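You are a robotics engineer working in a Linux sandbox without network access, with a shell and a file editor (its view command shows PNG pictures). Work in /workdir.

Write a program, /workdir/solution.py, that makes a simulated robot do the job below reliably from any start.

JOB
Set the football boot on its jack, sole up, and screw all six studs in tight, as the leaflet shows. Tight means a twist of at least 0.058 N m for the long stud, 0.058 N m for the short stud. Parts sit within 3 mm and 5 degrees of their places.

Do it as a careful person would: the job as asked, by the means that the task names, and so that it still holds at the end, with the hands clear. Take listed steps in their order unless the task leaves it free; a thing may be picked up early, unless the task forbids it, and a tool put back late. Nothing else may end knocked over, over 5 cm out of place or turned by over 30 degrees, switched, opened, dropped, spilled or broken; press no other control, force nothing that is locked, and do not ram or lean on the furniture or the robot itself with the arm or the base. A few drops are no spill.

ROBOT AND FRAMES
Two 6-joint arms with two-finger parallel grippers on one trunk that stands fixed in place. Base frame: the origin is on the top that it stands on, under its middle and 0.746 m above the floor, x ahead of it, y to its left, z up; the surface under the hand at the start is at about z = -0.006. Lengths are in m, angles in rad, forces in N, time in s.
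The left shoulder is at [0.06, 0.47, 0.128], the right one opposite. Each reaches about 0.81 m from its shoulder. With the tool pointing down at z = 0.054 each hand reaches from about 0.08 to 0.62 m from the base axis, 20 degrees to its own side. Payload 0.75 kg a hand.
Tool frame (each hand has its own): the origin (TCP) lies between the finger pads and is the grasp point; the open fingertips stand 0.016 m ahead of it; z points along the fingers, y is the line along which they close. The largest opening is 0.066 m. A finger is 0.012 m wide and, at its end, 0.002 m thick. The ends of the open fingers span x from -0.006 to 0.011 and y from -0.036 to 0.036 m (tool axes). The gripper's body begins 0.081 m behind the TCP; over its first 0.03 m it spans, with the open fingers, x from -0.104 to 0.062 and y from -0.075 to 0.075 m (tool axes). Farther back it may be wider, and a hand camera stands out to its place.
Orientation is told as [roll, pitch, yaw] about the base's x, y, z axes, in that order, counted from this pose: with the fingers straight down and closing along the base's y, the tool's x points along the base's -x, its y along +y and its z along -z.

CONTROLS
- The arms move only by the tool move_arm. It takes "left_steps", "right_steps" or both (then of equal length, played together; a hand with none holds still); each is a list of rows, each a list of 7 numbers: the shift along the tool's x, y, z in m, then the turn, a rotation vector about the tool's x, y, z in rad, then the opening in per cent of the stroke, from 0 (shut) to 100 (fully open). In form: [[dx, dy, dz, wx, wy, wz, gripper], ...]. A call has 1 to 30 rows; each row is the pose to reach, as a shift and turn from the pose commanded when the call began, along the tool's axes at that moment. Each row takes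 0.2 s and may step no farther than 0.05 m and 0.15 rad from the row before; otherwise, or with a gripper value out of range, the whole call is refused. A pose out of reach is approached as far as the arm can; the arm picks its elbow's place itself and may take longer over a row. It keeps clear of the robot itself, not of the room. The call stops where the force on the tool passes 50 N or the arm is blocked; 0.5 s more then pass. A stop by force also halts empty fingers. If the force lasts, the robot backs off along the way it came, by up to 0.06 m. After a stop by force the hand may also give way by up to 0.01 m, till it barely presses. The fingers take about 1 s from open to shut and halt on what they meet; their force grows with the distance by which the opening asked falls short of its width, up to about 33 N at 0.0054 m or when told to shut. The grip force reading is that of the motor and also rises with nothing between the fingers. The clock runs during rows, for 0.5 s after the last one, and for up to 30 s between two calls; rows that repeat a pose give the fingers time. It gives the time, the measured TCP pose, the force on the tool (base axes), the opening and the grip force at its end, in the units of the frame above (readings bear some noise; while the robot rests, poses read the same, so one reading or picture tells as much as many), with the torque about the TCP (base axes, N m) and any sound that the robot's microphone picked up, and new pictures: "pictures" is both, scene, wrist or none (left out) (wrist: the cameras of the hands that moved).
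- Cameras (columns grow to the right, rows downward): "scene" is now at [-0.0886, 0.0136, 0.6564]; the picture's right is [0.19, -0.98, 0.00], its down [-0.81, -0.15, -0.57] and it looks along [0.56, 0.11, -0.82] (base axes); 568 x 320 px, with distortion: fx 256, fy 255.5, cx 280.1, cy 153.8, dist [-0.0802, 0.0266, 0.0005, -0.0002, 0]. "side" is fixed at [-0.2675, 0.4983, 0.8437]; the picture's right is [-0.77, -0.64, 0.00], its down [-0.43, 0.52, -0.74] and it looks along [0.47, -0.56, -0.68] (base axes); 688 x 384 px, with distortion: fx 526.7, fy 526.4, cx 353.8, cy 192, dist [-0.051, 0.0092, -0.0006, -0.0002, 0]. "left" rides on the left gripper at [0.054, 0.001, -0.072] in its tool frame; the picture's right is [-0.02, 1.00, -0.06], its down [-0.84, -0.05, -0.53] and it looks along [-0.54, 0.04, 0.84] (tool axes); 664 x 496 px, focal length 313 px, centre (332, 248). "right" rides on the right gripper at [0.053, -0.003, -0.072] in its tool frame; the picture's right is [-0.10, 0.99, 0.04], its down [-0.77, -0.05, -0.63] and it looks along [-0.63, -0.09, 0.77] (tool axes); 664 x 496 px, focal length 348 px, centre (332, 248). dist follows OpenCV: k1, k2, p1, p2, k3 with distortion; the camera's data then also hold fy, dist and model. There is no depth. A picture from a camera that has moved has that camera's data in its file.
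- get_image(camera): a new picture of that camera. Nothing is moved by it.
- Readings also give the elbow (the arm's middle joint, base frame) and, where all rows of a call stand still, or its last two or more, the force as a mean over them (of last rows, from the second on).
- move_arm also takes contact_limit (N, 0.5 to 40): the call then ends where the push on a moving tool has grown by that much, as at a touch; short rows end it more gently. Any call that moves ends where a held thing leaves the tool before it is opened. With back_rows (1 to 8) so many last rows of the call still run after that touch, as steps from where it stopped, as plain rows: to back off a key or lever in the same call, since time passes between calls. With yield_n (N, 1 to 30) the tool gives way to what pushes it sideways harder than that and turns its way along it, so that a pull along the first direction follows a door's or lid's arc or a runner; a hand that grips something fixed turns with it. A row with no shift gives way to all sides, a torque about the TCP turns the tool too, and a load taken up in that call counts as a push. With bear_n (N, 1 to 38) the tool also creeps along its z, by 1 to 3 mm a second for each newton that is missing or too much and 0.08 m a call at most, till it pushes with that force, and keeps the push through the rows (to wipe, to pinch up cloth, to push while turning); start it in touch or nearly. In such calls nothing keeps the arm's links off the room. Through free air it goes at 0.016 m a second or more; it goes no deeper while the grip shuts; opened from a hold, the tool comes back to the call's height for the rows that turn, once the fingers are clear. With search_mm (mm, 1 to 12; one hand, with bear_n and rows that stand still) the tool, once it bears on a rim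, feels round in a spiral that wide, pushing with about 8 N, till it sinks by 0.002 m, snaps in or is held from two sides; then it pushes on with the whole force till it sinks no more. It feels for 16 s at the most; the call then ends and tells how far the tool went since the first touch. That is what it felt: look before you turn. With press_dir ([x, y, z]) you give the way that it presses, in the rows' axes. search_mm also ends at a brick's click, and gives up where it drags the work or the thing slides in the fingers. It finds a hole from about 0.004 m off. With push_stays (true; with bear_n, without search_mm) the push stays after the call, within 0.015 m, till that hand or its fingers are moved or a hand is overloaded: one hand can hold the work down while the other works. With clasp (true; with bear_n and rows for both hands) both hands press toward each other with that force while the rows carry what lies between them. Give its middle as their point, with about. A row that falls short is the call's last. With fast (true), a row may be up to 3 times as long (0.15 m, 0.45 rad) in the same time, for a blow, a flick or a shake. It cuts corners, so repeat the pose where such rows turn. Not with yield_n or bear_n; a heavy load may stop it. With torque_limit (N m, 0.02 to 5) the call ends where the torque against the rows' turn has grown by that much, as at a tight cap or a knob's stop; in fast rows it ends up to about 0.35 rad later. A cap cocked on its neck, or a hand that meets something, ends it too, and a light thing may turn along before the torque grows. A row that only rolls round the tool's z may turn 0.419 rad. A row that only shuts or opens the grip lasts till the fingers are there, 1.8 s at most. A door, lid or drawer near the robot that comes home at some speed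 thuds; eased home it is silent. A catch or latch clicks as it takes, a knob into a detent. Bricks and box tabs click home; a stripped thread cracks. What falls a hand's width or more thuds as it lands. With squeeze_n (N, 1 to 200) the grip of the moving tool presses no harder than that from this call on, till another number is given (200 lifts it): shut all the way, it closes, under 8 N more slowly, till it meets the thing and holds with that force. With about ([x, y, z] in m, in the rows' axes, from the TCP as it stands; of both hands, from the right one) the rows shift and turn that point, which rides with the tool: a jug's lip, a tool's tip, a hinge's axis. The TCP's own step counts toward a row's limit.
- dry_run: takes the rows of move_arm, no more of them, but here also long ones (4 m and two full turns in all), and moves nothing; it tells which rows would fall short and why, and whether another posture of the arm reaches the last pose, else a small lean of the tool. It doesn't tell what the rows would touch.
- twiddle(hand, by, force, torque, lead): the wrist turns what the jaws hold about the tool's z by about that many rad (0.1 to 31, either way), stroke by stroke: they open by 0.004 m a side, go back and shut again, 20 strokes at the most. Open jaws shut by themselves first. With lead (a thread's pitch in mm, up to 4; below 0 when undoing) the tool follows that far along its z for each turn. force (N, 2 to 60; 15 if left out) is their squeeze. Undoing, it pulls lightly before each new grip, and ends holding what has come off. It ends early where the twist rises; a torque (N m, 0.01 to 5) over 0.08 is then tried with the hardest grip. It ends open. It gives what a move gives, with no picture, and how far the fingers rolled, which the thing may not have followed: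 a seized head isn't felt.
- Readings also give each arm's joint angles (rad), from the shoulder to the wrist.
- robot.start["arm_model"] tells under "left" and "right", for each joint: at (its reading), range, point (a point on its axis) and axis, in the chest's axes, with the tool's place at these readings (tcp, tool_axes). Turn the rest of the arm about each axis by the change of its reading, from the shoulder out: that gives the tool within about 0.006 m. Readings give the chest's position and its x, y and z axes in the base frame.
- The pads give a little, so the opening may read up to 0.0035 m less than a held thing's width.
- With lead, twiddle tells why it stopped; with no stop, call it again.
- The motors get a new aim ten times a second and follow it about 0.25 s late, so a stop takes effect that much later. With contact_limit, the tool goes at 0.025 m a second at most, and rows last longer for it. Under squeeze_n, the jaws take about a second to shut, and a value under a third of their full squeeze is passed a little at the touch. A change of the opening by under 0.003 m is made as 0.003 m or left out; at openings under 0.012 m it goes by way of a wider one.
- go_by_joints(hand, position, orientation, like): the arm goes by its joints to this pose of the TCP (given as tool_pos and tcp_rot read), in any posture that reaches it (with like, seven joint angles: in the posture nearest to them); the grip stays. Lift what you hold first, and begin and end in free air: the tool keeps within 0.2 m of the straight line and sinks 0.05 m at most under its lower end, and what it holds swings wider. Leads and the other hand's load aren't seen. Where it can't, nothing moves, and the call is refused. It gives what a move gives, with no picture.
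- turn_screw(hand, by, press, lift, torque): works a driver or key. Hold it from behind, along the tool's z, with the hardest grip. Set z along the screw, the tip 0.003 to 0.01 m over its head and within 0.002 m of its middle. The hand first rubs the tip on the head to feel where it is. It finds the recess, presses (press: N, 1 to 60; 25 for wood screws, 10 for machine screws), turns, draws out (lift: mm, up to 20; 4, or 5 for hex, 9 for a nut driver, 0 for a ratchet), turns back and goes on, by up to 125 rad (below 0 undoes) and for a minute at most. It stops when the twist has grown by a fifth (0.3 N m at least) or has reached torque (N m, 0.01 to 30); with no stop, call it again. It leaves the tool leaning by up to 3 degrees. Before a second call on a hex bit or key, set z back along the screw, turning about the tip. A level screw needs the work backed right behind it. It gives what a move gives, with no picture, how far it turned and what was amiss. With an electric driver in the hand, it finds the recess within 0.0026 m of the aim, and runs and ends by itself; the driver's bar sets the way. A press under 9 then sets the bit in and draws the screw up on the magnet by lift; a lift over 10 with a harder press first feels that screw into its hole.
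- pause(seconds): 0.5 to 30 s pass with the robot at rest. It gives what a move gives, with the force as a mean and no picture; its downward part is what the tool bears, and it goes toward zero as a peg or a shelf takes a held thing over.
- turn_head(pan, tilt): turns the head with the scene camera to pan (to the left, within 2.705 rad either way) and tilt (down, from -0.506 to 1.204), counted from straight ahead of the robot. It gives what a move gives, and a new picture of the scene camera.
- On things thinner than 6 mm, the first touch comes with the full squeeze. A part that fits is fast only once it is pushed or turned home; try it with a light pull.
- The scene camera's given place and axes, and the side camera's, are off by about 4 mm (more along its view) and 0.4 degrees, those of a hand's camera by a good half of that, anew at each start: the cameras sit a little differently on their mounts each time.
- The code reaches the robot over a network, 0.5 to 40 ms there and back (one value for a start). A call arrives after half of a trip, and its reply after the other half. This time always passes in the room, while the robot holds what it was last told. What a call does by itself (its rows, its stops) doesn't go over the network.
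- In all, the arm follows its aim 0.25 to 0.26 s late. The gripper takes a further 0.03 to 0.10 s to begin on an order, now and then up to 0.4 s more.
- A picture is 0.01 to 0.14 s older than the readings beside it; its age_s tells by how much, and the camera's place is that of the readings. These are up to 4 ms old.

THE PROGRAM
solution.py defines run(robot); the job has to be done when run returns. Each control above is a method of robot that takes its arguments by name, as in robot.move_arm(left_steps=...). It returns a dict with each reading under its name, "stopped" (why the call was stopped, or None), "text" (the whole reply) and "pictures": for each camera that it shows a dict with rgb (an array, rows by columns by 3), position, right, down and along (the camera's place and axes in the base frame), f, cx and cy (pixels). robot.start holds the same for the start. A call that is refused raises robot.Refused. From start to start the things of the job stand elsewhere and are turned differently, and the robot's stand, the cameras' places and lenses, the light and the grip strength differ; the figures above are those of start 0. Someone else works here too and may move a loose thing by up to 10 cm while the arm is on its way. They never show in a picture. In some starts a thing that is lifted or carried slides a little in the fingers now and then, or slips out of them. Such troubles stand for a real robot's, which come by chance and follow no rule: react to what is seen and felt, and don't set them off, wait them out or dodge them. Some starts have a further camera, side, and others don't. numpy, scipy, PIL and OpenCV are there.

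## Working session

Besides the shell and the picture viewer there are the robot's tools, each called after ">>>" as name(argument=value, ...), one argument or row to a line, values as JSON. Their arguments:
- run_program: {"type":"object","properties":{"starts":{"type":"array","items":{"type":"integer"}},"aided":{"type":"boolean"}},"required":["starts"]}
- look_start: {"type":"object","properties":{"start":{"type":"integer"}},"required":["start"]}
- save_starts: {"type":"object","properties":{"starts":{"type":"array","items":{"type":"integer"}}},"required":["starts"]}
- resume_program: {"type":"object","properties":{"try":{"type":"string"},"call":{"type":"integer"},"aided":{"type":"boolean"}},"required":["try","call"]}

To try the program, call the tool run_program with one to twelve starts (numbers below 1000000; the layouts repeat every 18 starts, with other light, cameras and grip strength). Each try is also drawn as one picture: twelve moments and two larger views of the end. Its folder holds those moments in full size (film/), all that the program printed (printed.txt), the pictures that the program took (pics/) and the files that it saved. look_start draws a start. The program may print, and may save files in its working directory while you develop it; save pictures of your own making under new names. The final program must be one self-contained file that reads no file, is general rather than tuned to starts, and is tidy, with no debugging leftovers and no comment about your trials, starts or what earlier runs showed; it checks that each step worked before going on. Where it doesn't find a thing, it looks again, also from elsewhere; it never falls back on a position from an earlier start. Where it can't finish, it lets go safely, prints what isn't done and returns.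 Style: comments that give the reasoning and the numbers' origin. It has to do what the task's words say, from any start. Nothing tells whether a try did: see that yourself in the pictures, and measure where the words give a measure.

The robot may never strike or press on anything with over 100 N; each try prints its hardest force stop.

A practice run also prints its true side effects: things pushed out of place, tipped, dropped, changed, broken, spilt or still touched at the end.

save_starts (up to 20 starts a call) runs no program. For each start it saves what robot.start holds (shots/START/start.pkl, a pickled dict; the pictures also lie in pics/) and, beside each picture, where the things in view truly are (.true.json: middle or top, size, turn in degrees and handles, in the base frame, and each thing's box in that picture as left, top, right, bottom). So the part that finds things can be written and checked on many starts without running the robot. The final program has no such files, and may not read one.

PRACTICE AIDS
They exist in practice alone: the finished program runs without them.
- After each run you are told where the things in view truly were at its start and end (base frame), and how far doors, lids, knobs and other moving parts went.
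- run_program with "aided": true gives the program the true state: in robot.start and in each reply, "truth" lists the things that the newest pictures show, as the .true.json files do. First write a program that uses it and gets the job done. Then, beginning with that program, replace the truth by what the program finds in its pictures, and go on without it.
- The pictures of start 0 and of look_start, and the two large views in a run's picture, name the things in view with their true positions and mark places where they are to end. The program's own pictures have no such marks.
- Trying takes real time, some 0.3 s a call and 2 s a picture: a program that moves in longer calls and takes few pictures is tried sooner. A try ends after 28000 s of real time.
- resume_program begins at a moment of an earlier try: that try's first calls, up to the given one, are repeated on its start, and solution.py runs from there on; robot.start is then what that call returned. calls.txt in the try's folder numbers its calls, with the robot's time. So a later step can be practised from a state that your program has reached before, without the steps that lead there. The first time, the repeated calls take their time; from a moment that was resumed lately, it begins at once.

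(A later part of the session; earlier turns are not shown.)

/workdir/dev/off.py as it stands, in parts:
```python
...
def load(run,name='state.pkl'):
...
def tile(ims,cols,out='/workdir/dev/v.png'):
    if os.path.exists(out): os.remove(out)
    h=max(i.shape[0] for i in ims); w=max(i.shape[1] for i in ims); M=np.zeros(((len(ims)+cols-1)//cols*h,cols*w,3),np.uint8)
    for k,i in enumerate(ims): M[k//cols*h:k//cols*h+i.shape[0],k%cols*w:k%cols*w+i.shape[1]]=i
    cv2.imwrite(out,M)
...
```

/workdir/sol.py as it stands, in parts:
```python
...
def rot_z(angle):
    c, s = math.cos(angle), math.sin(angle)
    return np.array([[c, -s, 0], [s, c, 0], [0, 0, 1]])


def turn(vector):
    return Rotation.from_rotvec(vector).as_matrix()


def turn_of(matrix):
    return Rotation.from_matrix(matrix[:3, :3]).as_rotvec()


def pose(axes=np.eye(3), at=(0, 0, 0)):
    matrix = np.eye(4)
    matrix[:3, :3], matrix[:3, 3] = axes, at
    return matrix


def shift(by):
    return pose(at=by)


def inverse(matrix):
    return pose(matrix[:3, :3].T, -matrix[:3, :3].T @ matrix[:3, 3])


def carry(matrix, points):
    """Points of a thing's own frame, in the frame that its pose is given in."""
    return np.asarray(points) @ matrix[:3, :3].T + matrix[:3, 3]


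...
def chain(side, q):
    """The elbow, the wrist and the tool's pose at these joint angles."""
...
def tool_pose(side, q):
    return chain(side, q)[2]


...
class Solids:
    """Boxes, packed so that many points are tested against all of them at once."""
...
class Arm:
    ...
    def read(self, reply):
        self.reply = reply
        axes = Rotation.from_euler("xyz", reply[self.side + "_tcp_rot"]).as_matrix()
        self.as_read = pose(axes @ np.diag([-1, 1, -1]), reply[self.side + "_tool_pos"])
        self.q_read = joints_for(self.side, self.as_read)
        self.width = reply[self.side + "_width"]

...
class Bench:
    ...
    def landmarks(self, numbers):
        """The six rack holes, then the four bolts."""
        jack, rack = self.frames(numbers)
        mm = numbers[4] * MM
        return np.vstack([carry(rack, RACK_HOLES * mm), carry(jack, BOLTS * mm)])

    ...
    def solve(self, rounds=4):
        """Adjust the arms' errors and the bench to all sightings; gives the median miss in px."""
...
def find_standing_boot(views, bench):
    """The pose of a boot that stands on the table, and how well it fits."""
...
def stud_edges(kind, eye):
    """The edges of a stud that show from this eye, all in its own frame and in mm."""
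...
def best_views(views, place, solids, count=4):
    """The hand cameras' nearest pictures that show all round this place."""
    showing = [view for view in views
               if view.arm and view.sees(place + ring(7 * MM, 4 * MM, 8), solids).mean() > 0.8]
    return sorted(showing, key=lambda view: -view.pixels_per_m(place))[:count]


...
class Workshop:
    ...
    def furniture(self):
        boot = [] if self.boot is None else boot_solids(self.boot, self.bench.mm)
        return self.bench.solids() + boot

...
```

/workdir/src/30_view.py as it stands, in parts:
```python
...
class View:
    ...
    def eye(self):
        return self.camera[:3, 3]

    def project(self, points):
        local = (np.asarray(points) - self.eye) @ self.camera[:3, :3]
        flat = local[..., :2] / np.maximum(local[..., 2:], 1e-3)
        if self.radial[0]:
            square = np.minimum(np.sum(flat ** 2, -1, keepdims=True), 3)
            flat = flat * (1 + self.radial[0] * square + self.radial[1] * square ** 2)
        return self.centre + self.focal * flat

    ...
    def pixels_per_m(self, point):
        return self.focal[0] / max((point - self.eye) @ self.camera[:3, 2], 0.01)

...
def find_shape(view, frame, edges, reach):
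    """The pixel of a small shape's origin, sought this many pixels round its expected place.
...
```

```bash
cd /workdir && cat > /tmp/cal.py <<'EOF'
import sys,json,time; sys.path.insert(0,'/workdir/dev')
from off import *
def jac(side,q):
    T=tool_pose(side,q); return np.array([np.r_[(U[:3,3]-T[:3,3]),turn_of(U[:3,:3]@T[:3,:3].T)]/1e-6 for U in (tool_pose(side,q+1e-6*e) for e in np.eye(6))])
def grav(side,q):
    def E(q):
        e,w_,T=chain(side,q); return 9.8*(.8*(e[2]+.128)/2+.7*(e[2]+w_[2])/2+.75*carry(T,[-.01,0,-.11])[2])
    return np.array([(E(q+1e-6*e)-E(q))/1e-6 for e in np.eye(6)])
for runs in (('007_start0','008_start0'),('007_start3','008_start3'),('007_start5',)):
    V=[];sight={}
    for r in runs:
        w,VV,S=load(r); b=w.bench; w.boot=find_standing_boot(VV[2:3],b)[0]; so=Solids(w.furniture())
        T=sorted({tuple(t['centre']):t for v in VV[:15] for t in v.truth if 'stud' in t['name']}.items()); P=[]
        for v in b.sightings:
            sight[v]=dict(b.sightings[v]); V.append(v); rp=S['pics'][v.no]['reply']; s=v.arm.side; v.k=int(s=='right'); v.tau=jac(s,v.q_read)@np.r_[rp[s+'_wrist_force'],rp[s+'_wrist_torque']]; v.g=grav(s,v.q_read); v.f0=v.focal.copy(); v.c0=v.centre.copy()
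        for i,(c,t) in enumerate(T):
            kind=t['name'].split()[0]; F=pose(rot_z(np.radians(t['yaw']+90))@turn([math.pi/2,0,0]),t['centre'])@shift([0,0,.0014 if kind=='short' else -.0004]); P.append(F[:3,3])
            for v in best_views(list(b.sightings),F[:3,3],so,20):
                p,ws=stud_edges(kind,carry(inverse(F),v.eye)/b.mm); px,f=find_shape(v,F,(p*b.mm,ws),.011*v.pixels_per_m(F[:3,3]))
                if f>.3: sight[v][10+i]=px
    P=np.array(P); eye=np.array([np.median(b.camera_offsets[a],0) for a in w.arms])
    base=dict(off=np.tile(b.ARM_SPREAD[:6],(2,1)),eye=np.full((2,3),.00025),rot=np.full((2,3),.005),num=b.SPREAD*3,P=np.full(P.shape,.03))
    z6=np.ones((2,6))
    for name,extra in (('none',{}),('g',dict(g=z6*.01)),('tau',dict(tau=z6*.01)),('sgn',dict(sgn=z6*.01)),('gs',dict(gs=z6*.01)),('eye',dict(eye=np.full((2,3),.003))),('base',dict(base=z6*.01)),('intr',dict(intr=np.full((2,4),.02))),('g+eye',dict(g=z6*.01,eye=np.full((2,3),.003))),('g+eye+sgn',dict(g=z6*.01,sgn=z6*.01,eye=np.full((2,3),.003)))):
        SP=dict(base,**extra); keys=list(SP); n=np.cumsum([0]+[SP[k].size for k in keys])
        def un(x): return {k:x[n[i]:n[i+1]].reshape(SP[k].shape)*SP[k] for i,k in enumerate(keys)}
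        def res(x):
            D=un(x); pl=np.vstack([b.landmarks(b.numbers+D['num']),P+D['P']]); R=[x]
            for v in V:
                k=v.k; q=v.q_read+D['off'][k]
                if 'g' in D: q=q+D['g'][k]*v.g
                if 'gs' in D: q=q+D['gs'][k]*np.tanh(v.g/.05)
                if 'tau' in D: q=q+D['tau'][k]*v.tau
                if 'sgn' in D: q=q+D['sgn'][k]*np.sign(v.tau)
                if 'intr' in D: v.focal=v.f0*(1+D['intr'][k,0]); v.centre=v.c0+300*D['intr'][k,1:3]; v.radial=(D['intr'][k,3]+1e-12,0)
                else: v.focal=v.f0; v.centre=v.c0; v.radial=(0,0)
                T_=tool_pose(v.arm.side,q)
                if 'base' in D: T_=pose(turn(D['base'][k,3:]),D['base'][k,:3])@T_
                v.camera=T_@v.bracket@pose(cv2.Rodrigues(D['rot'][k])[0],eye[k]+D['eye'][k]-np.cross(D['rot'][k],[-0.05,0,0.085]))
                s=sight[v]; R.append(((v.project(pl[list(s)])-list(s.values()))*np.where(np.array(list(s))<6,1,.5)[:,None]).ravel()/.2)
            return np.concatenate(R)
        x0=np.zeros(n[-1]); x0[:12]=(np.array([w.left.errors[:6],w.right.errors[:6]])/SP['off']).ravel()
        o=least_squares(res,x0,loss='soft_l1',f_scale=2,max_nfev=8); D=un(o.x)
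        print(runs[0],name,'cost %.0f/%d'%(2*o.cost,len(o.fun)-n[-1]),'abs',np.median(D['P'],0)*1e3,'table %.1f'%((b.numbers+D['num'])[2]*1e3),*[(k,(D[k]*1e3).round(1).tolist()) for k in list(extra)+['rot']*('eye' in extra)],flush=True)
EOF
python3 /tmp/cal.py; grep -n "self.mount" src/30_view.py
```

```text
007_start0 none cost 2258/534 abs [ 0.35 -0.39 -0.84] table -6.9
007_start0 g cost 2084/534 abs [ 0.32 -0.4  -0.57] table -6.6 ('g', [[0.0, 0.6, -0.3, -0.2, 0.3, 0.0], [-0.0, -0.2, 0.2, 0.2, 0.0, 0.0]])
007_start0 tau cost 2101/534 abs [ 0.38 -0.39 -0.8 ] table -6.9 ('tau', [[0.1, -0.6, -0.3, 0.3, 0.1, -0.0], [-0.3, 0.1, 0.1, -0.1, -0.3, -0.0]])
007_start0 sgn cost 2104/534 abs [ 0.38 -0.37 -0.8 ] table -7.0 ('sgn', [[-0.1, -0.7, -0.4, 0.0, -0.1, -0.1], [-0.2, 0.1, 0.0, -0.1, -0.4, -0.1]])
007_start0 gs cost 2090/534 abs [ 0.34 -0.29 -0.77] table -6.8 ('gs', [[0.0, 0.3, -0.0, -0.4, 0.6, 0.2], [-0.0, -0.1, 0.0, 0.6, 0.3, 0.0]])
007_start0 eye cost 1822/534 abs [ 0.24 -0.26 -0.92] table -7.1 ('eye', [[0.1, 0.3, 0.1], [0.3, -0.3, -0.1]]) ('rot', [[-0.3, 0.1, 0.0], [0.2, 0.2, 0.0]])
007_start0 base cost 2202/534 abs [ 0.55 -0.29 -0.84] table -6.8 ('base', [[-0.0, -0.1, 0.4, 0.0, -0.1, -0.0], [0.5, 0.3, -0.1, -0.0, 0.0, -0.1]])
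007_start0 intr cost 1389/534 abs [ 0.05 -0.2  -1.06] table -7.3 ('intr', [[0.6, -1.2, -2.8, 0.2], [-0.9, -2.8, 1.9, -0.3]])
007_start0 g+eye cost 1672/534 abs [ 0.24 -0.27 -0.67] table -6.7 ('g', [[-0.0, 0.6, -0.2, -0.2, 0.2, 0.0], [-0.0, -0.0, 0.2, 0.1, 0.1, 0.0]]) ('eye', [[0.1, 0.3, 0.1], [0.3, -0.3, -0.1]]) ('rot', [[-0.3, 0.1, 0.0], [0.2, 0.2, 0.0]])
007_start0 g+eye+sgn cost 1583/534 abs [ 0.26 -0.26 -0.73] table -6.8 ('g', [[0.0, 0.5, -0.2, -0.2, 0.2, 0.0], [0.0, -0.0, 0.3, 0.1, 0.1, 0.0]]) ('sgn', [[-0.1, -0.6, -0.3, 0.1, -0.1, 0.0], [-0.0, 0.1, -0.1, -0.0, -0.3, -0.0]]) ('eye', [[0.1, 0.3, 0.1], [0.3, -0.3, -0.1]]) ('rot', [[-0.3, 0.1, 0.0], [0.2, 0.2, 0.1]])
007_start3 none cost 753/530 abs [-0.66  0.05  0.15] table -3.1
007_start3 g cost 590/530 abs [-0.46 -0.46  0.43] table -2.7 ('g', [[-0.0, -0.1, 0.5, 0.6, -0.2, -0.0], [0.0, -0.6, 0.6, 0.5, -0.0, 0.1]])
007_start3 tau cost 711/530 abs [-0.34  0.08  0.01] table -3.3 ('tau', [[-0.9, 0.1, -0.1, -1.1, 1.0, 0.0], [-0.3, -0.1, 0.4, -0.1, -0.1, -0.1]])
007_start3 sgn cost 493/530 abs [-0.26 -0.25 -0.01] table -3.1 ('sgn', [[-0.4, -0.1, 0.1, -0.2, 0.5, -0.4], [-0.7, 0.1, 0.5, -0.3, 0.2, -0.2]])
007_start3 gs cost 901/530 abs [-0.7   0.18  0.32] table -3.0 ('gs', [[0.0, -0.3, 0.2, -0.4, -0.3, -0.1], [-0.0, 0.1, 0.2, 0.0, 0.3, 0.3]])
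007_start3 eye cost 345/530 abs [ 1.82 -0.88 -0.26] table -3.4 ('eye', [[1.0, -1.4, -0.4], [-0.6, 0.0, 0.2]]) ('rot', [[-0.5, 0.0, -0.3], [-0.5, 0.4, 0.2]])
007_start3 base cost 632/530 abs [-0.27 -0.21  0.22] table -2.9 ('base', [[0.1, 0.5, -0.5, -0.1, -0.1, -0.1], [0.1, -0.3, 0.3, -0.1, -0.4, 0.1]])
007_start3 intr cost 491/530 abs [ 1.57 -0.73 -0.29] table -3.4 ('intr', [[-1.1, -3.7, 3.4, -4.7], [0.3, 2.1, -0.3, 2.0]])
007_start3 g+eye cost 452/530 abs [ 0.06 -0.42  0.09] table -3.1 ('g', [[-0.0, -0.1, 0.1, 0.1, -0.1, -0.0], [-0.0, -0.4, 0.4, 0.2, 0.1, 0.0]]) ('eye', [[0.4, -0.8, -0.3], [-0.3, 0.2, 0.2]]) ('rot', [[0.6, 0.2, -0.0], [-0.2, -0.1, -0.0]])
007_start3 g+eye+sgn cost 298/530 abs [ 0.95 -0.62  0.17] table -3.0 ('g', [[0.0, 0.1, -0.4, 0.3, -0.9, -0.0], [-0.0, -0.1, 0.3, 0.3, 0.3, 0.0]]) ('sgn', [[-0.3, -0.2, -0.0, 0.1, 0.5, -0.2], [-0.3, 0.1, 0.3, -0.2, 0.0, -0.3]]) ('eye', [[0.8, -1.3, -0.3], [-0.3, 0.1, 0.0]]) ('rot', [[-0.1, -0.2, -0.4], [-0.5, 0.1, 0.0]])
007_start5 none cost 735/244 abs [8.08 1.9  0.2 ] table -0.1
007_start5 g cost 1989/244 abs [6.84 1.   1.15] table 1.4 ('g', [[-0.0, 0.4, -0.2, 1.2, 1.1, 0.0], [0.0, -0.5, 1.6, 3.9, -0.4, -0.2]])
007_start5 tau cost 2021/244 abs [ 4.11 -0.21  0.14] table 0.4 ('tau', [[-0.1, 0.5, -0.1, 0.4, -1.0, 0.0], [-0.8, -1.3, 2.1, 2.2, 0.6, 0.1]])
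007_start5 sgn cost 1247/244 abs [ 7.74  0.89 -0.12] table -0.5 ('sgn', [[-0.7, 1.0, 0.2, -0.5, -0.7, 0.3], [1.1, -1.4, 3.6, 2.0, 0.8, 3.7]])
007_start5 gs cost 1023/244 abs [8.03 0.96 1.74] table 2.8 ('gs', [[0.0, 1.5, -0.1, 1.7, 1.0, 1.4], [0.0, -3.1, 3.4, 3.1, 3.4, -1.1]])
007_start5 eye cost 807/244 abs [ 5.41  0.69 -0.12] table -0.4 ('eye', [[-0.8, 0.2, 0.0], [1.1, -2.8, -0.5]]) ('rot', [[-0.1, -0.6, -0.4], [1.9, 0.6, 0.0]])
007_start5 base cost 758/244 abs [6.19 1.49 0.38] table -0.5 ('base', [[-1.7, -0.9, 0.9, -0.0, 0.8, 1.5], [-2.3, -0.3, -1.3, -0.0, 1.7, -1.6]])
007_start5 intr cost 765/244 abs [ 3.81  0.24 -0.01] table -0.3 ('intr', [[-0.0, 4.3, -1.0, 0.0], [-2.2, -4.0, 10.4, -0.5]])
007_start5 g+eye cost 1299/244 abs [5.57 0.76 0.14] table -0.1 ('g', [[-0.0, 0.3, -0.1, 0.1, 0.5, 0.0], [0.0, -2.4, 1.7, 1.2, 0.2, -0.0]]) ('eye', [[-0.8, 0.2, 0.1], [1.2, -2.5, -0.5]]) ('rot', [[-0.2, -0.6, -0.4], [1.7, 0.5, 0.0]])
007_start5 g+eye+sgn cost 541/244 abs [5.29 1.08 0.07] table -0.6 ('g', [[-0.0, 0.1, -0.6, 0.3, -0.1, 0.0], [-0.0, -1.5, 1.4, 0.3, 0.6, -0.0]]) ('sgn', [[-0.8, 0.8, 0.5, -0.1, -0.6, 0.1], [1.2, -1.6, 1.6, 0.8, -1.0, -0.3]]) ('eye', [[-0.8, 0.1, 0.1], [1.2, -1.8, -0.4]]) ('rot', [[-0.1, -0.6, -0.4], [1.2, 0.6, 0.2]])
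51:        self.mount = self.bracket @ pose(cv2.Rodrigues(errors[11:14])[0], errors[8:11])
52:        self.camera = self.tool @ self.mount
```

```bash
cd /workdir && python3 - <<'EOF'
s=open('/tmp/cal.py').read()
s=s.replace("o=least_squares(res,x0,loss='soft_l1',f_scale=2,max_nfev=8)","o=gn(res,x0)")
s=s.replace("def jac(",'''class O: pass
def gn(res,x):
    for it in range(4):
        r=res(x); J=np.array([(res(x+1e-4*e)-r)/1e-4 for e in np.eye(len(x))]).T; d=0*x
        for k in range(8):
            W=1/(1+((r+J@d)/(2.5 if it or k else 50))**2); W[:len(x)]=1; d=-np.linalg.solve(J.T@(W[:,None]*J),J.T@(W*r))
        x=x+d
    o=O(); o.x=x; o.fun=r=res(x); o.cost=(x@x+6.25*np.log1p((r[len(x):]/2.5)**2).sum())/2; return o
def jac(''',1)
open('/tmp/cal.py','w').write(s)
EOF
python3 /tmp/cal.py
```

```text
007_start0 none cost 873/534 abs [-1.83  0.89 -1.42] table -7.1
007_start0 g cost 687/534 abs [-1.32 -0.47 -1.7 ] table -7.4 ('g', [[0.0, 1.1, 4.2, 0.6, 1.6, 22.3], [0.0, 0.3, 1.1, -1.7, 0.8, -9.7]])
007_start0 tau cost 767/534 abs [-1.46  1.72 -2.3 ] table -7.9 ('tau', [[-0.4, -0.9, -0.3, 2.0, 0.8, 4.3], [0.9, -1.4, -0.2, 0.5, -0.2, -0.2]])
007_start0 sgn cost 760/534 abs [-1.63  1.11 -2.  ] table -7.6 ('sgn', [[-0.3, -0.6, -0.1, -0.1, 0.3, 0.2], [0.4, 0.0, 0.3, -0.3, -1.0, 0.2]])
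007_start0 gs cost 774/534 abs [-1.91  0.87 -1.13] table -6.9 ('gs', [[0.0, 1.5, -1.3, -0.7, 0.3, 4.1], [0.0, -0.9, -1.4, 0.5, 0.7, -1.2]])
007_start0 eye cost 806/534 abs [-1.92  1.22 -1.46] table -7.1 ('eye', [[1.8, 1.2, 1.0], [0.0, -1.1, 1.0]]) ('rot', [[-0.6, -3.9, -2.9], [-0.6, 6.1, 2.1]])
007_start0 base cost 642/534 abs [-0.5   0.69 -0.34] table -5.6 ('base', [[2.2, -2.7, 1.5, -2.4, 3.6, -1.5], [-1.9, 2.4, -2.1, -4.8, -7.3, 1.5]])
007_start0 intr cost 846/534 abs [-1.89  1.17 -1.4 ] table -7.0 ('intr', [[2.4, -2.9, -2.4, 9.0], [4.1, -0.9, 4.3, -4.0]])
007_start0 g+eye cost 624/534 abs [-1.42 -0.59 -2.1 ] table -7.8 ('g', [[0.0, 1.2, 4.3, -1.6, 1.1, 15.4], [0.0, -0.0, 0.0, -3.6, 0.2, -11.5]]) ('eye', [[1.5, 0.5, 2.7], [0.4, -0.7, 0.7]]) ('rot', [[-1.3, -2.0, -1.7], [0.7, 4.5, 2.0]])
007_start0 g+eye+sgn cost 538/534 abs [-1.22 -0.12 -2.23] table -7.9 ('g', [[0.0, 1.3, 3.8, -2.4, 0.5, 8.4], [0.0, 0.5, -0.5, -2.1, 2.9, -12.9]]) ('sgn', [[-0.1, -0.7, -0.2, -0.2, 0.2, -0.2], [0.6, -0.1, 1.9, -0.3, -2.1, 0.3]]) ('eye', [[1.5, 0.7, 1.3], [0.6, -0.6, -0.0]]) ('rot', [[-1.2, -1.4, -1.2], [0.8, 3.6, 2.3]])
007_start3 none cost 364/530 abs [ 1.62 -0.81 -0.2 ] table -3.4
007_start3 g cost 329/530 abs [ 0.86 -0.77  0.93] table -2.3 ('g', [[0.0, -0.5, 1.0, 1.3, -0.1, 3.8], [0.0, -0.5, 0.8, 2.1, 1.0, 12.5]])
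007_start3 tau cost 309/530 abs [ 1.35 -0.61 -0.04] table -3.2 ('tau', [[-0.5, -0.1, 0.0, -0.9, 0.4, -0.9], [-0.2, -1.1, 0.4, -0.3, -0.4, -4.6]])
007_start3 sgn cost 313/530 abs [ 0.8  -0.54  0.03] table -3.2 ('sgn', [[-0.3, -0.1, 0.1, 0.1, 0.5, 0.4], [-0.5, 0.2, 0.3, -0.2, 0.1, -0.4]])
007_start3 gs cost 355/530 abs [ 1.41 -0.79  0.02] table -3.2 ('gs', [[0.0, 0.5, 0.7, -0.1, 0.0, 0.4], [0.0, -0.8, 0.3, 0.2, 0.2, 0.7]])
007_start3 eye cost 305/530 abs [ 1.58 -0.78 -0.2 ] table -3.4 ('eye', [[1.3, -2.1, -0.5], [-0.8, -0.1, 0.3]]) ('rot', [[-2.7, -0.8, -0.4], [-1.1, 1.5, 0.7]])
007_start3 base cost 333/530 abs [ 0.69 -0.54 -0.17] table -3.4 ('base', [[-0.4, 0.8, 0.1, -1.5, 1.8, 0.7], [-0.1, -0.4, 0.1, 1.9, -3.1, -0.6]])
007_start3 intr cost 352/530 abs [ 1.56 -0.75 -0.21] table -3.4 ('intr', [[-1.0, -3.1, 1.5, -3.6], [-0.4, 1.7, 1.1, 0.6]])
007_start3 g+eye cost 261/530 abs [ 0.89 -0.84  1.44] table -1.8 ('g', [[0.0, -0.6, 1.6, 1.3, -0.2, 11.9], [0.0, -0.7, 0.9, 3.2, 1.9, 12.3]]) ('eye', [[1.5, -1.9, -1.7], [-0.4, 0.4, -1.7]]) ('rot', [[-3.4, -1.9, -1.2], [-1.8, 1.6, 0.5]])
007_start3 g+eye+sgn cost 202/530 abs [0.02 0.11 1.18] table -2.0 ('g', [[0.0, -2.1, -1.6, -1.6, -0.7, 2.9], [0.0, -0.4, 0.8, 3.3, 2.0, 9.3]]) ('sgn', [[-0.5, 0.6, -0.6, -0.1, 0.7, 1.1], [-0.3, -0.0, 0.2, -0.1, 0.0, -0.1]]) ('eye', [[1.4, -2.1, -1.2], [-0.3, 0.4, -2.0]]) ('rot', [[-2.7, -3.2, -2.4], [-1.7, 1.4, 0.2]])
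007_start5 none cost 358/244 abs [ 5.56  0.8  -0.21] table -0.9
007_start5 g cost 279/244 abs [3.65 0.81 1.18] table 0.5 ('g', [[0.0, -0.5, 1.5, 0.3, -1.3, -4.7], [0.0, -1.4, -8.6, 3.3, 14.2, -1.3]])
007_start5 tau cost 265/244 abs [4.13 0.99 0.49] table -0.3 ('tau', [[-0.4, -0.6, 0.5, 0.2, -0.7, 5.3], [-0.2, -4.5, 0.9, 0.7, -1.2, 5.2]])
007_start5 sgn cost 269/244 abs [ 4.66  0.89 -0.24] table -1.1 ('sgn', [[-0.4, -0.2, 1.2, -0.5, -0.9, 2.0], [0.9, 0.4, 0.4, 1.1, -0.5, 0.9]])
007_start5 gs cost 317/244 abs [3.98 0.61 0.94] table 0.7 ('gs', [[0.0, 0.3, 1.1, 0.6, 0.1, -0.6], [0.0, -1.2, 0.4, 0.7, 1.8, 0.4]])
007_start5 eye cost 238/244 abs [ 5.73  1.58 -0.27] table -1.2 ('eye', [[-1.6, 0.3, -3.1], [2.4, -2.2, -2.5]]) ('rot', [[-1.9, -2.0, -2.1], [2.2, -5.0, -4.1]])
007_start5 base cost 313/244 abs [ 4.44  0.38 -0.57] table -1.4 ('base', [[-0.3, 0.1, -2.3, 3.1, 3.4, 0.3], [-2.8, -0.5, 2.7, 2.9, 8.9, -0.4]])
007_start5 intr cost 293/244 abs [ 5.5   1.27 -0.17] table -0.9 ('intr', [[-2.2, 6.1, -0.0, -4.2], [-1.1, -12.4, 15.3, -18.6]])
007_start5 g+eye cost 155/244 abs [3.84 1.68 0.64] table -0.2 ('g', [[0.0, -0.9, 2.0, -1.1, -2.5, -1.6], [0.0, -0.8, -9.3, 0.3, 14.4, 6.3]]) ('eye', [[-1.8, 0.7, -1.2], [2.5, -2.3, -0.3]]) ('rot', [[-0.3, -3.0, -2.3], [1.6, -3.8, -3.5]])
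007_start5 g+eye+sgn cost 79/244 abs [3.52 0.75 0.1 ] table -0.7 ('g', [[0.0, 0.8, -2.9, 2.3, 4.1, -2.2], [0.0, -0.6, -1.4, -4.9, 4.0, -6.4]]) ('sgn', [[-0.6, -0.6, 2.0, 0.1, -0.9, 1.9], [1.3, -1.6, 0.4, 0.7, -0.2, 0.1]]) ('eye', [[-1.4, 0.5, 1.3], [2.7, -3.0, 0.9]]) ('rot', [[0.6, -3.2, -2.0], [-0.7, -4.0, -3.5]])
```

```bash
cd /workdir && python3 - <<'EOF'
s=open('/tmp/cal.py').read()
i=s.index("    for name,extra in"); j=s.index("\n",i)
s=s[:i]+"    for name,extra in (('gain',dict(gain=z6*.01)),('ecc',dict(sin=z6*.01,cos=z6*.01)),('ecc2',dict(sin2=z6*.01,cos2=z6*.01)),('gain+g',dict(gain=z6*.01,g=z6*.003)),('gain+eye',dict(gain=z6*.01,eye=np.full((2,3),.003))),('ecc+g',dict(sin=z6*.01,cos=z6*.01,g=z6*.003))):"+s[j:]
s=s.replace("                if 'g' in D:","""                if 'gain' in D: q=q+D['gain'][k]*(v.q_read-[0,0,1.5,0,1.5,0])
                if 'sin' in D: q=q+D['sin'][k]*np.sin(v.q_read)+D['cos'][k]*np.cos(v.q_read)
                if 'sin2' in D: q=q+D['sin2'][k]*np.sin(2*v.q_read)+D['cos2'][k]*np.cos(2*v.q_read)
                if 'g' in D:""")
open('/tmp/cal.py','w').write(s)
EOF
python3 /tmp/cal.py
```

```text
007_start0 gain cost 615/534 abs [-0.55 -0.51 -1.92] table -7.6 ('gain', [[0.7, 2.5, 8.5, -0.6, 5.9, 2.2], [-0.9, -0.4, 0.7, -1.1, 0.5, 0.2]])
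007_start0 ecc cost 586/534 abs [-0.5  -0.16 -1.93] table -7.7 ('sin', [[1.8, -0.2, -7.7, -1.1, 0.2, 4.5], [-0.8, -3.4, 0.6, -0.3, -6.4, -0.3]]) ('cos', [[-1.7, -9.1, -4.8, -0.6, -5.2, -2.3], [1.6, 9.1, -0.5, 0.3, -1.3, -1.3]])
007_start0 ecc2 cost 603/534 abs [ 0.12  0.45 -2.03] table -7.6 ('sin2', [[-0.5, -1.3, -3.3, -0.5, -2.9, -2.6], [-0.0, -0.3, -2.7, 1.6, -1.9, 0.2]]) ('cos2', [[1.0, -8.2, 1.4, 0.1, -1.3, -0.1], [-0.7, 2.8, 0.3, -0.1, 1.1, -0.5]])
007_start0 gain+g cost 602/534 abs [-0.59 -0.68 -1.46] table -7.1 ('gain', [[1.9, -5.8, 11.7, -0.7, 8.5, 2.5], [-0.7, -4.1, 0.4, -1.2, -0.1, 0.1]]) ('g', [[0.0, -2.4, 0.4, 3.1, 1.2, 1.1], [0.0, -0.7, 0.4, 1.0, 1.5, -2.0]])
007_start0 gain+eye cost 561/534 abs [-0.67 -0.73 -2.28] table -8.0 ('gain', [[2.2, 4.8, 9.8, -0.7, 6.2, 1.9], [-1.1, -0.9, -0.8, -2.2, -1.5, 0.2]]) ('eye', [[1.3, 0.3, 3.0], [0.5, -0.8, 1.0]]) ('rot', [[-2.9, -0.7, -1.0], [1.2, 4.0, 1.6]])
007_start0 ecc+g cost 565/534 abs [-0.7  -0.21 -1.16] table -6.9 ('sin', [[4.9, -0.6, -9.5, 1.5, 3.6, 3.9], [-1.2, -6.4, 1.8, 2.6, -8.8, -0.5]]) ('cos', [[-3.2, -3.6, -3.8, -0.5, -2.9, -2.6], [1.7, 6.1, 0.5, 0.8, -0.9, -1.3]]) ('g', [[0.0, 0.1, 0.8, -1.5, 3.8, -0.1], [0.0, -0.4, 1.7, -2.9, 1.3, -0.7]])
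007_start3 gain cost 322/530 abs [ 1.01 -0.51  0.23] table -3.0 ('gain', [[-0.3, 1.8, -1.7, -0.2, -1.6, 0.3], [-0.2, 2.6, 0.1, 0.1, -0.8, 0.2]])
007_start3 ecc cost 283/530 abs [ 1.41 -0.71  0.21] table -3.0 ('sin', [[3.2, 2.2, -8.3, -0.3, -3.5, -0.3], [-1.3, 3.4, -0.1, 0.4, 2.4, 0.6]]) ('cos', [[-3.0, -1.4, 3.3, 0.8, 0.8, -1.2], [-0.4, -2.4, -0.1, 1.8, 0.2, 0.1]])
007_start3 ecc2 cost 276/530 abs [ 1.27 -0.65  0.26] table -3.0 ('sin2', [[1.3, 3.0, 1.2, -0.2, -1.2, -1.0], [-0.3, 1.5, 0.2, -0.0, 0.1, -0.7]]) ('cos2', [[0.6, 0.8, 2.0, 0.4, 1.8, -0.2], [0.5, 0.0, 0.4, 0.6, -1.6, 0.2]])
007_start3 gain+g cost 297/530 abs [ 0.61 -0.36  1.15] table -2.1 ('gain', [[0.4, 3.6, -3.5, -0.3, -2.9, 0.4], [0.5, -0.1, -0.2, 0.5, -2.2, 0.2]]) ('g', [[0.0, 0.4, 3.8, 1.1, -0.9, 2.4], [0.0, -0.2, 1.4, 1.8, 2.3, 0.5]])
007_start3 gain+eye cost 258/530 abs [ 1.07 -0.66  0.5 ] table -2.7 ('gain', [[3.6, 6.0, 1.8, -0.2, -0.1, 0.1], [-0.5, 3.4, -0.2, 0.3, -0.4, 0.2]]) ('eye', [[1.2, -2.4, 0.2], [-0.5, 0.3, -1.4]]) ('rot', [[-2.5, -1.0, -0.8], [-1.2, 1.4, 0.4]])
007_start3 ecc+g cost 259/530 abs [ 0.38 -0.7   1.44] table -1.8 ('sin', [[2.5, 0.7, -4.8, 2.6, -4.2, -1.5], [-0.3, -3.5, 1.3, 2.3, 2.3, 0.4]]) ('cos', [[-5.1, -0.2, 7.8, 1.3, 3.6, -1.0], [-0.2, -6.7, 1.1, 2.2, 1.7, -0.1]]) ('g', [[0.0, 0.9, 2.9, -3.5, 1.2, 1.4], [0.0, -1.0, 1.7, -0.4, 3.3, 0.3]])
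007_start5 gain cost 257/244 abs [3.53 0.05 0.19] table -0.1 ('gain', [[-4.8, -4.6, -5.1, -0.4, -3.5, -0.6], [0.9, 1.3, 4.0, -0.3, 7.5, -0.6]])
007_start5 ecc cost 186/244 abs [ 3.39 -0.45  0.04] table -0.5 ('sin', [[4.5, -7.0, 3.3, 1.7, -10.3, -2.4], [5.5, -4.6, 5.0, -4.2, 4.1, 1.4]]) ('cos', [[-6.8, 6.1, 3.8, 0.7, -1.7, 0.6], [2.2, 0.8, 7.1, 1.6, 3.4, 3.9]])
007_start5 ecc2 cost 173/244 abs [3.46 0.31 1.59] table 1.0 ('sin2', [[-0.5, 1.5, -3.4, 3.1, -6.4, 0.1], [-1.0, -7.8, 7.4, -0.8, 0.3, -1.9]]) ('cos2', [[2.2, 5.2, -1.9, -0.1, 1.7, 0.3], [-2.9, 9.2, 2.4, -0.1, -3.4, 5.0]])
007_start5 gain+g cost 235/244 abs [ 3.4  -0.06 -0.08] table -0.6 ('gain', [[-3.5, -1.7, -3.6, -1.5, -2.9, -0.5], [0.2, -1.6, 2.8, 0.1, 7.3, -0.4]]) ('g', [[0.0, 0.1, 0.3, 2.2, -0.9, -0.3], [0.0, -1.0, -6.0, -3.6, 5.5, -0.9]])
007_start5 gain+eye cost 151/244 abs [4.69 0.37 0.34] table -0.1 ('gain', [[-4.8, -4.8, -4.0, -0.1, -3.7, -0.2], [2.4, 5.4, 6.5, -0.3, 6.0, -0.9]]) ('eye', [[-1.6, 0.8, -3.3], [2.4, -1.8, -3.2]]) ('rot', [[-0.2, -2.5, -2.0], [1.7, -3.1, -3.0]])
007_start5 ecc+g cost 180/244 abs [ 3.44 -0.23  0.09] table -0.5 ('sin', [[2.9, 1.6, 2.9, -0.7, -7.8, -0.6], [5.7, -0.4, 6.3, -2.9, 1.4, 1.2]]) ('cos', [[-6.2, 5.6, 3.3, -1.5, -3.2, -1.7], [2.9, 3.2, 8.8, 1.7, 4.3, 3.8]]) ('g', [[0.0, 0.8, 2.8, 1.8, -2.6, -0.0], [0.0, 1.5, 0.4, -1.3, 1.7, -0.7]])
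```

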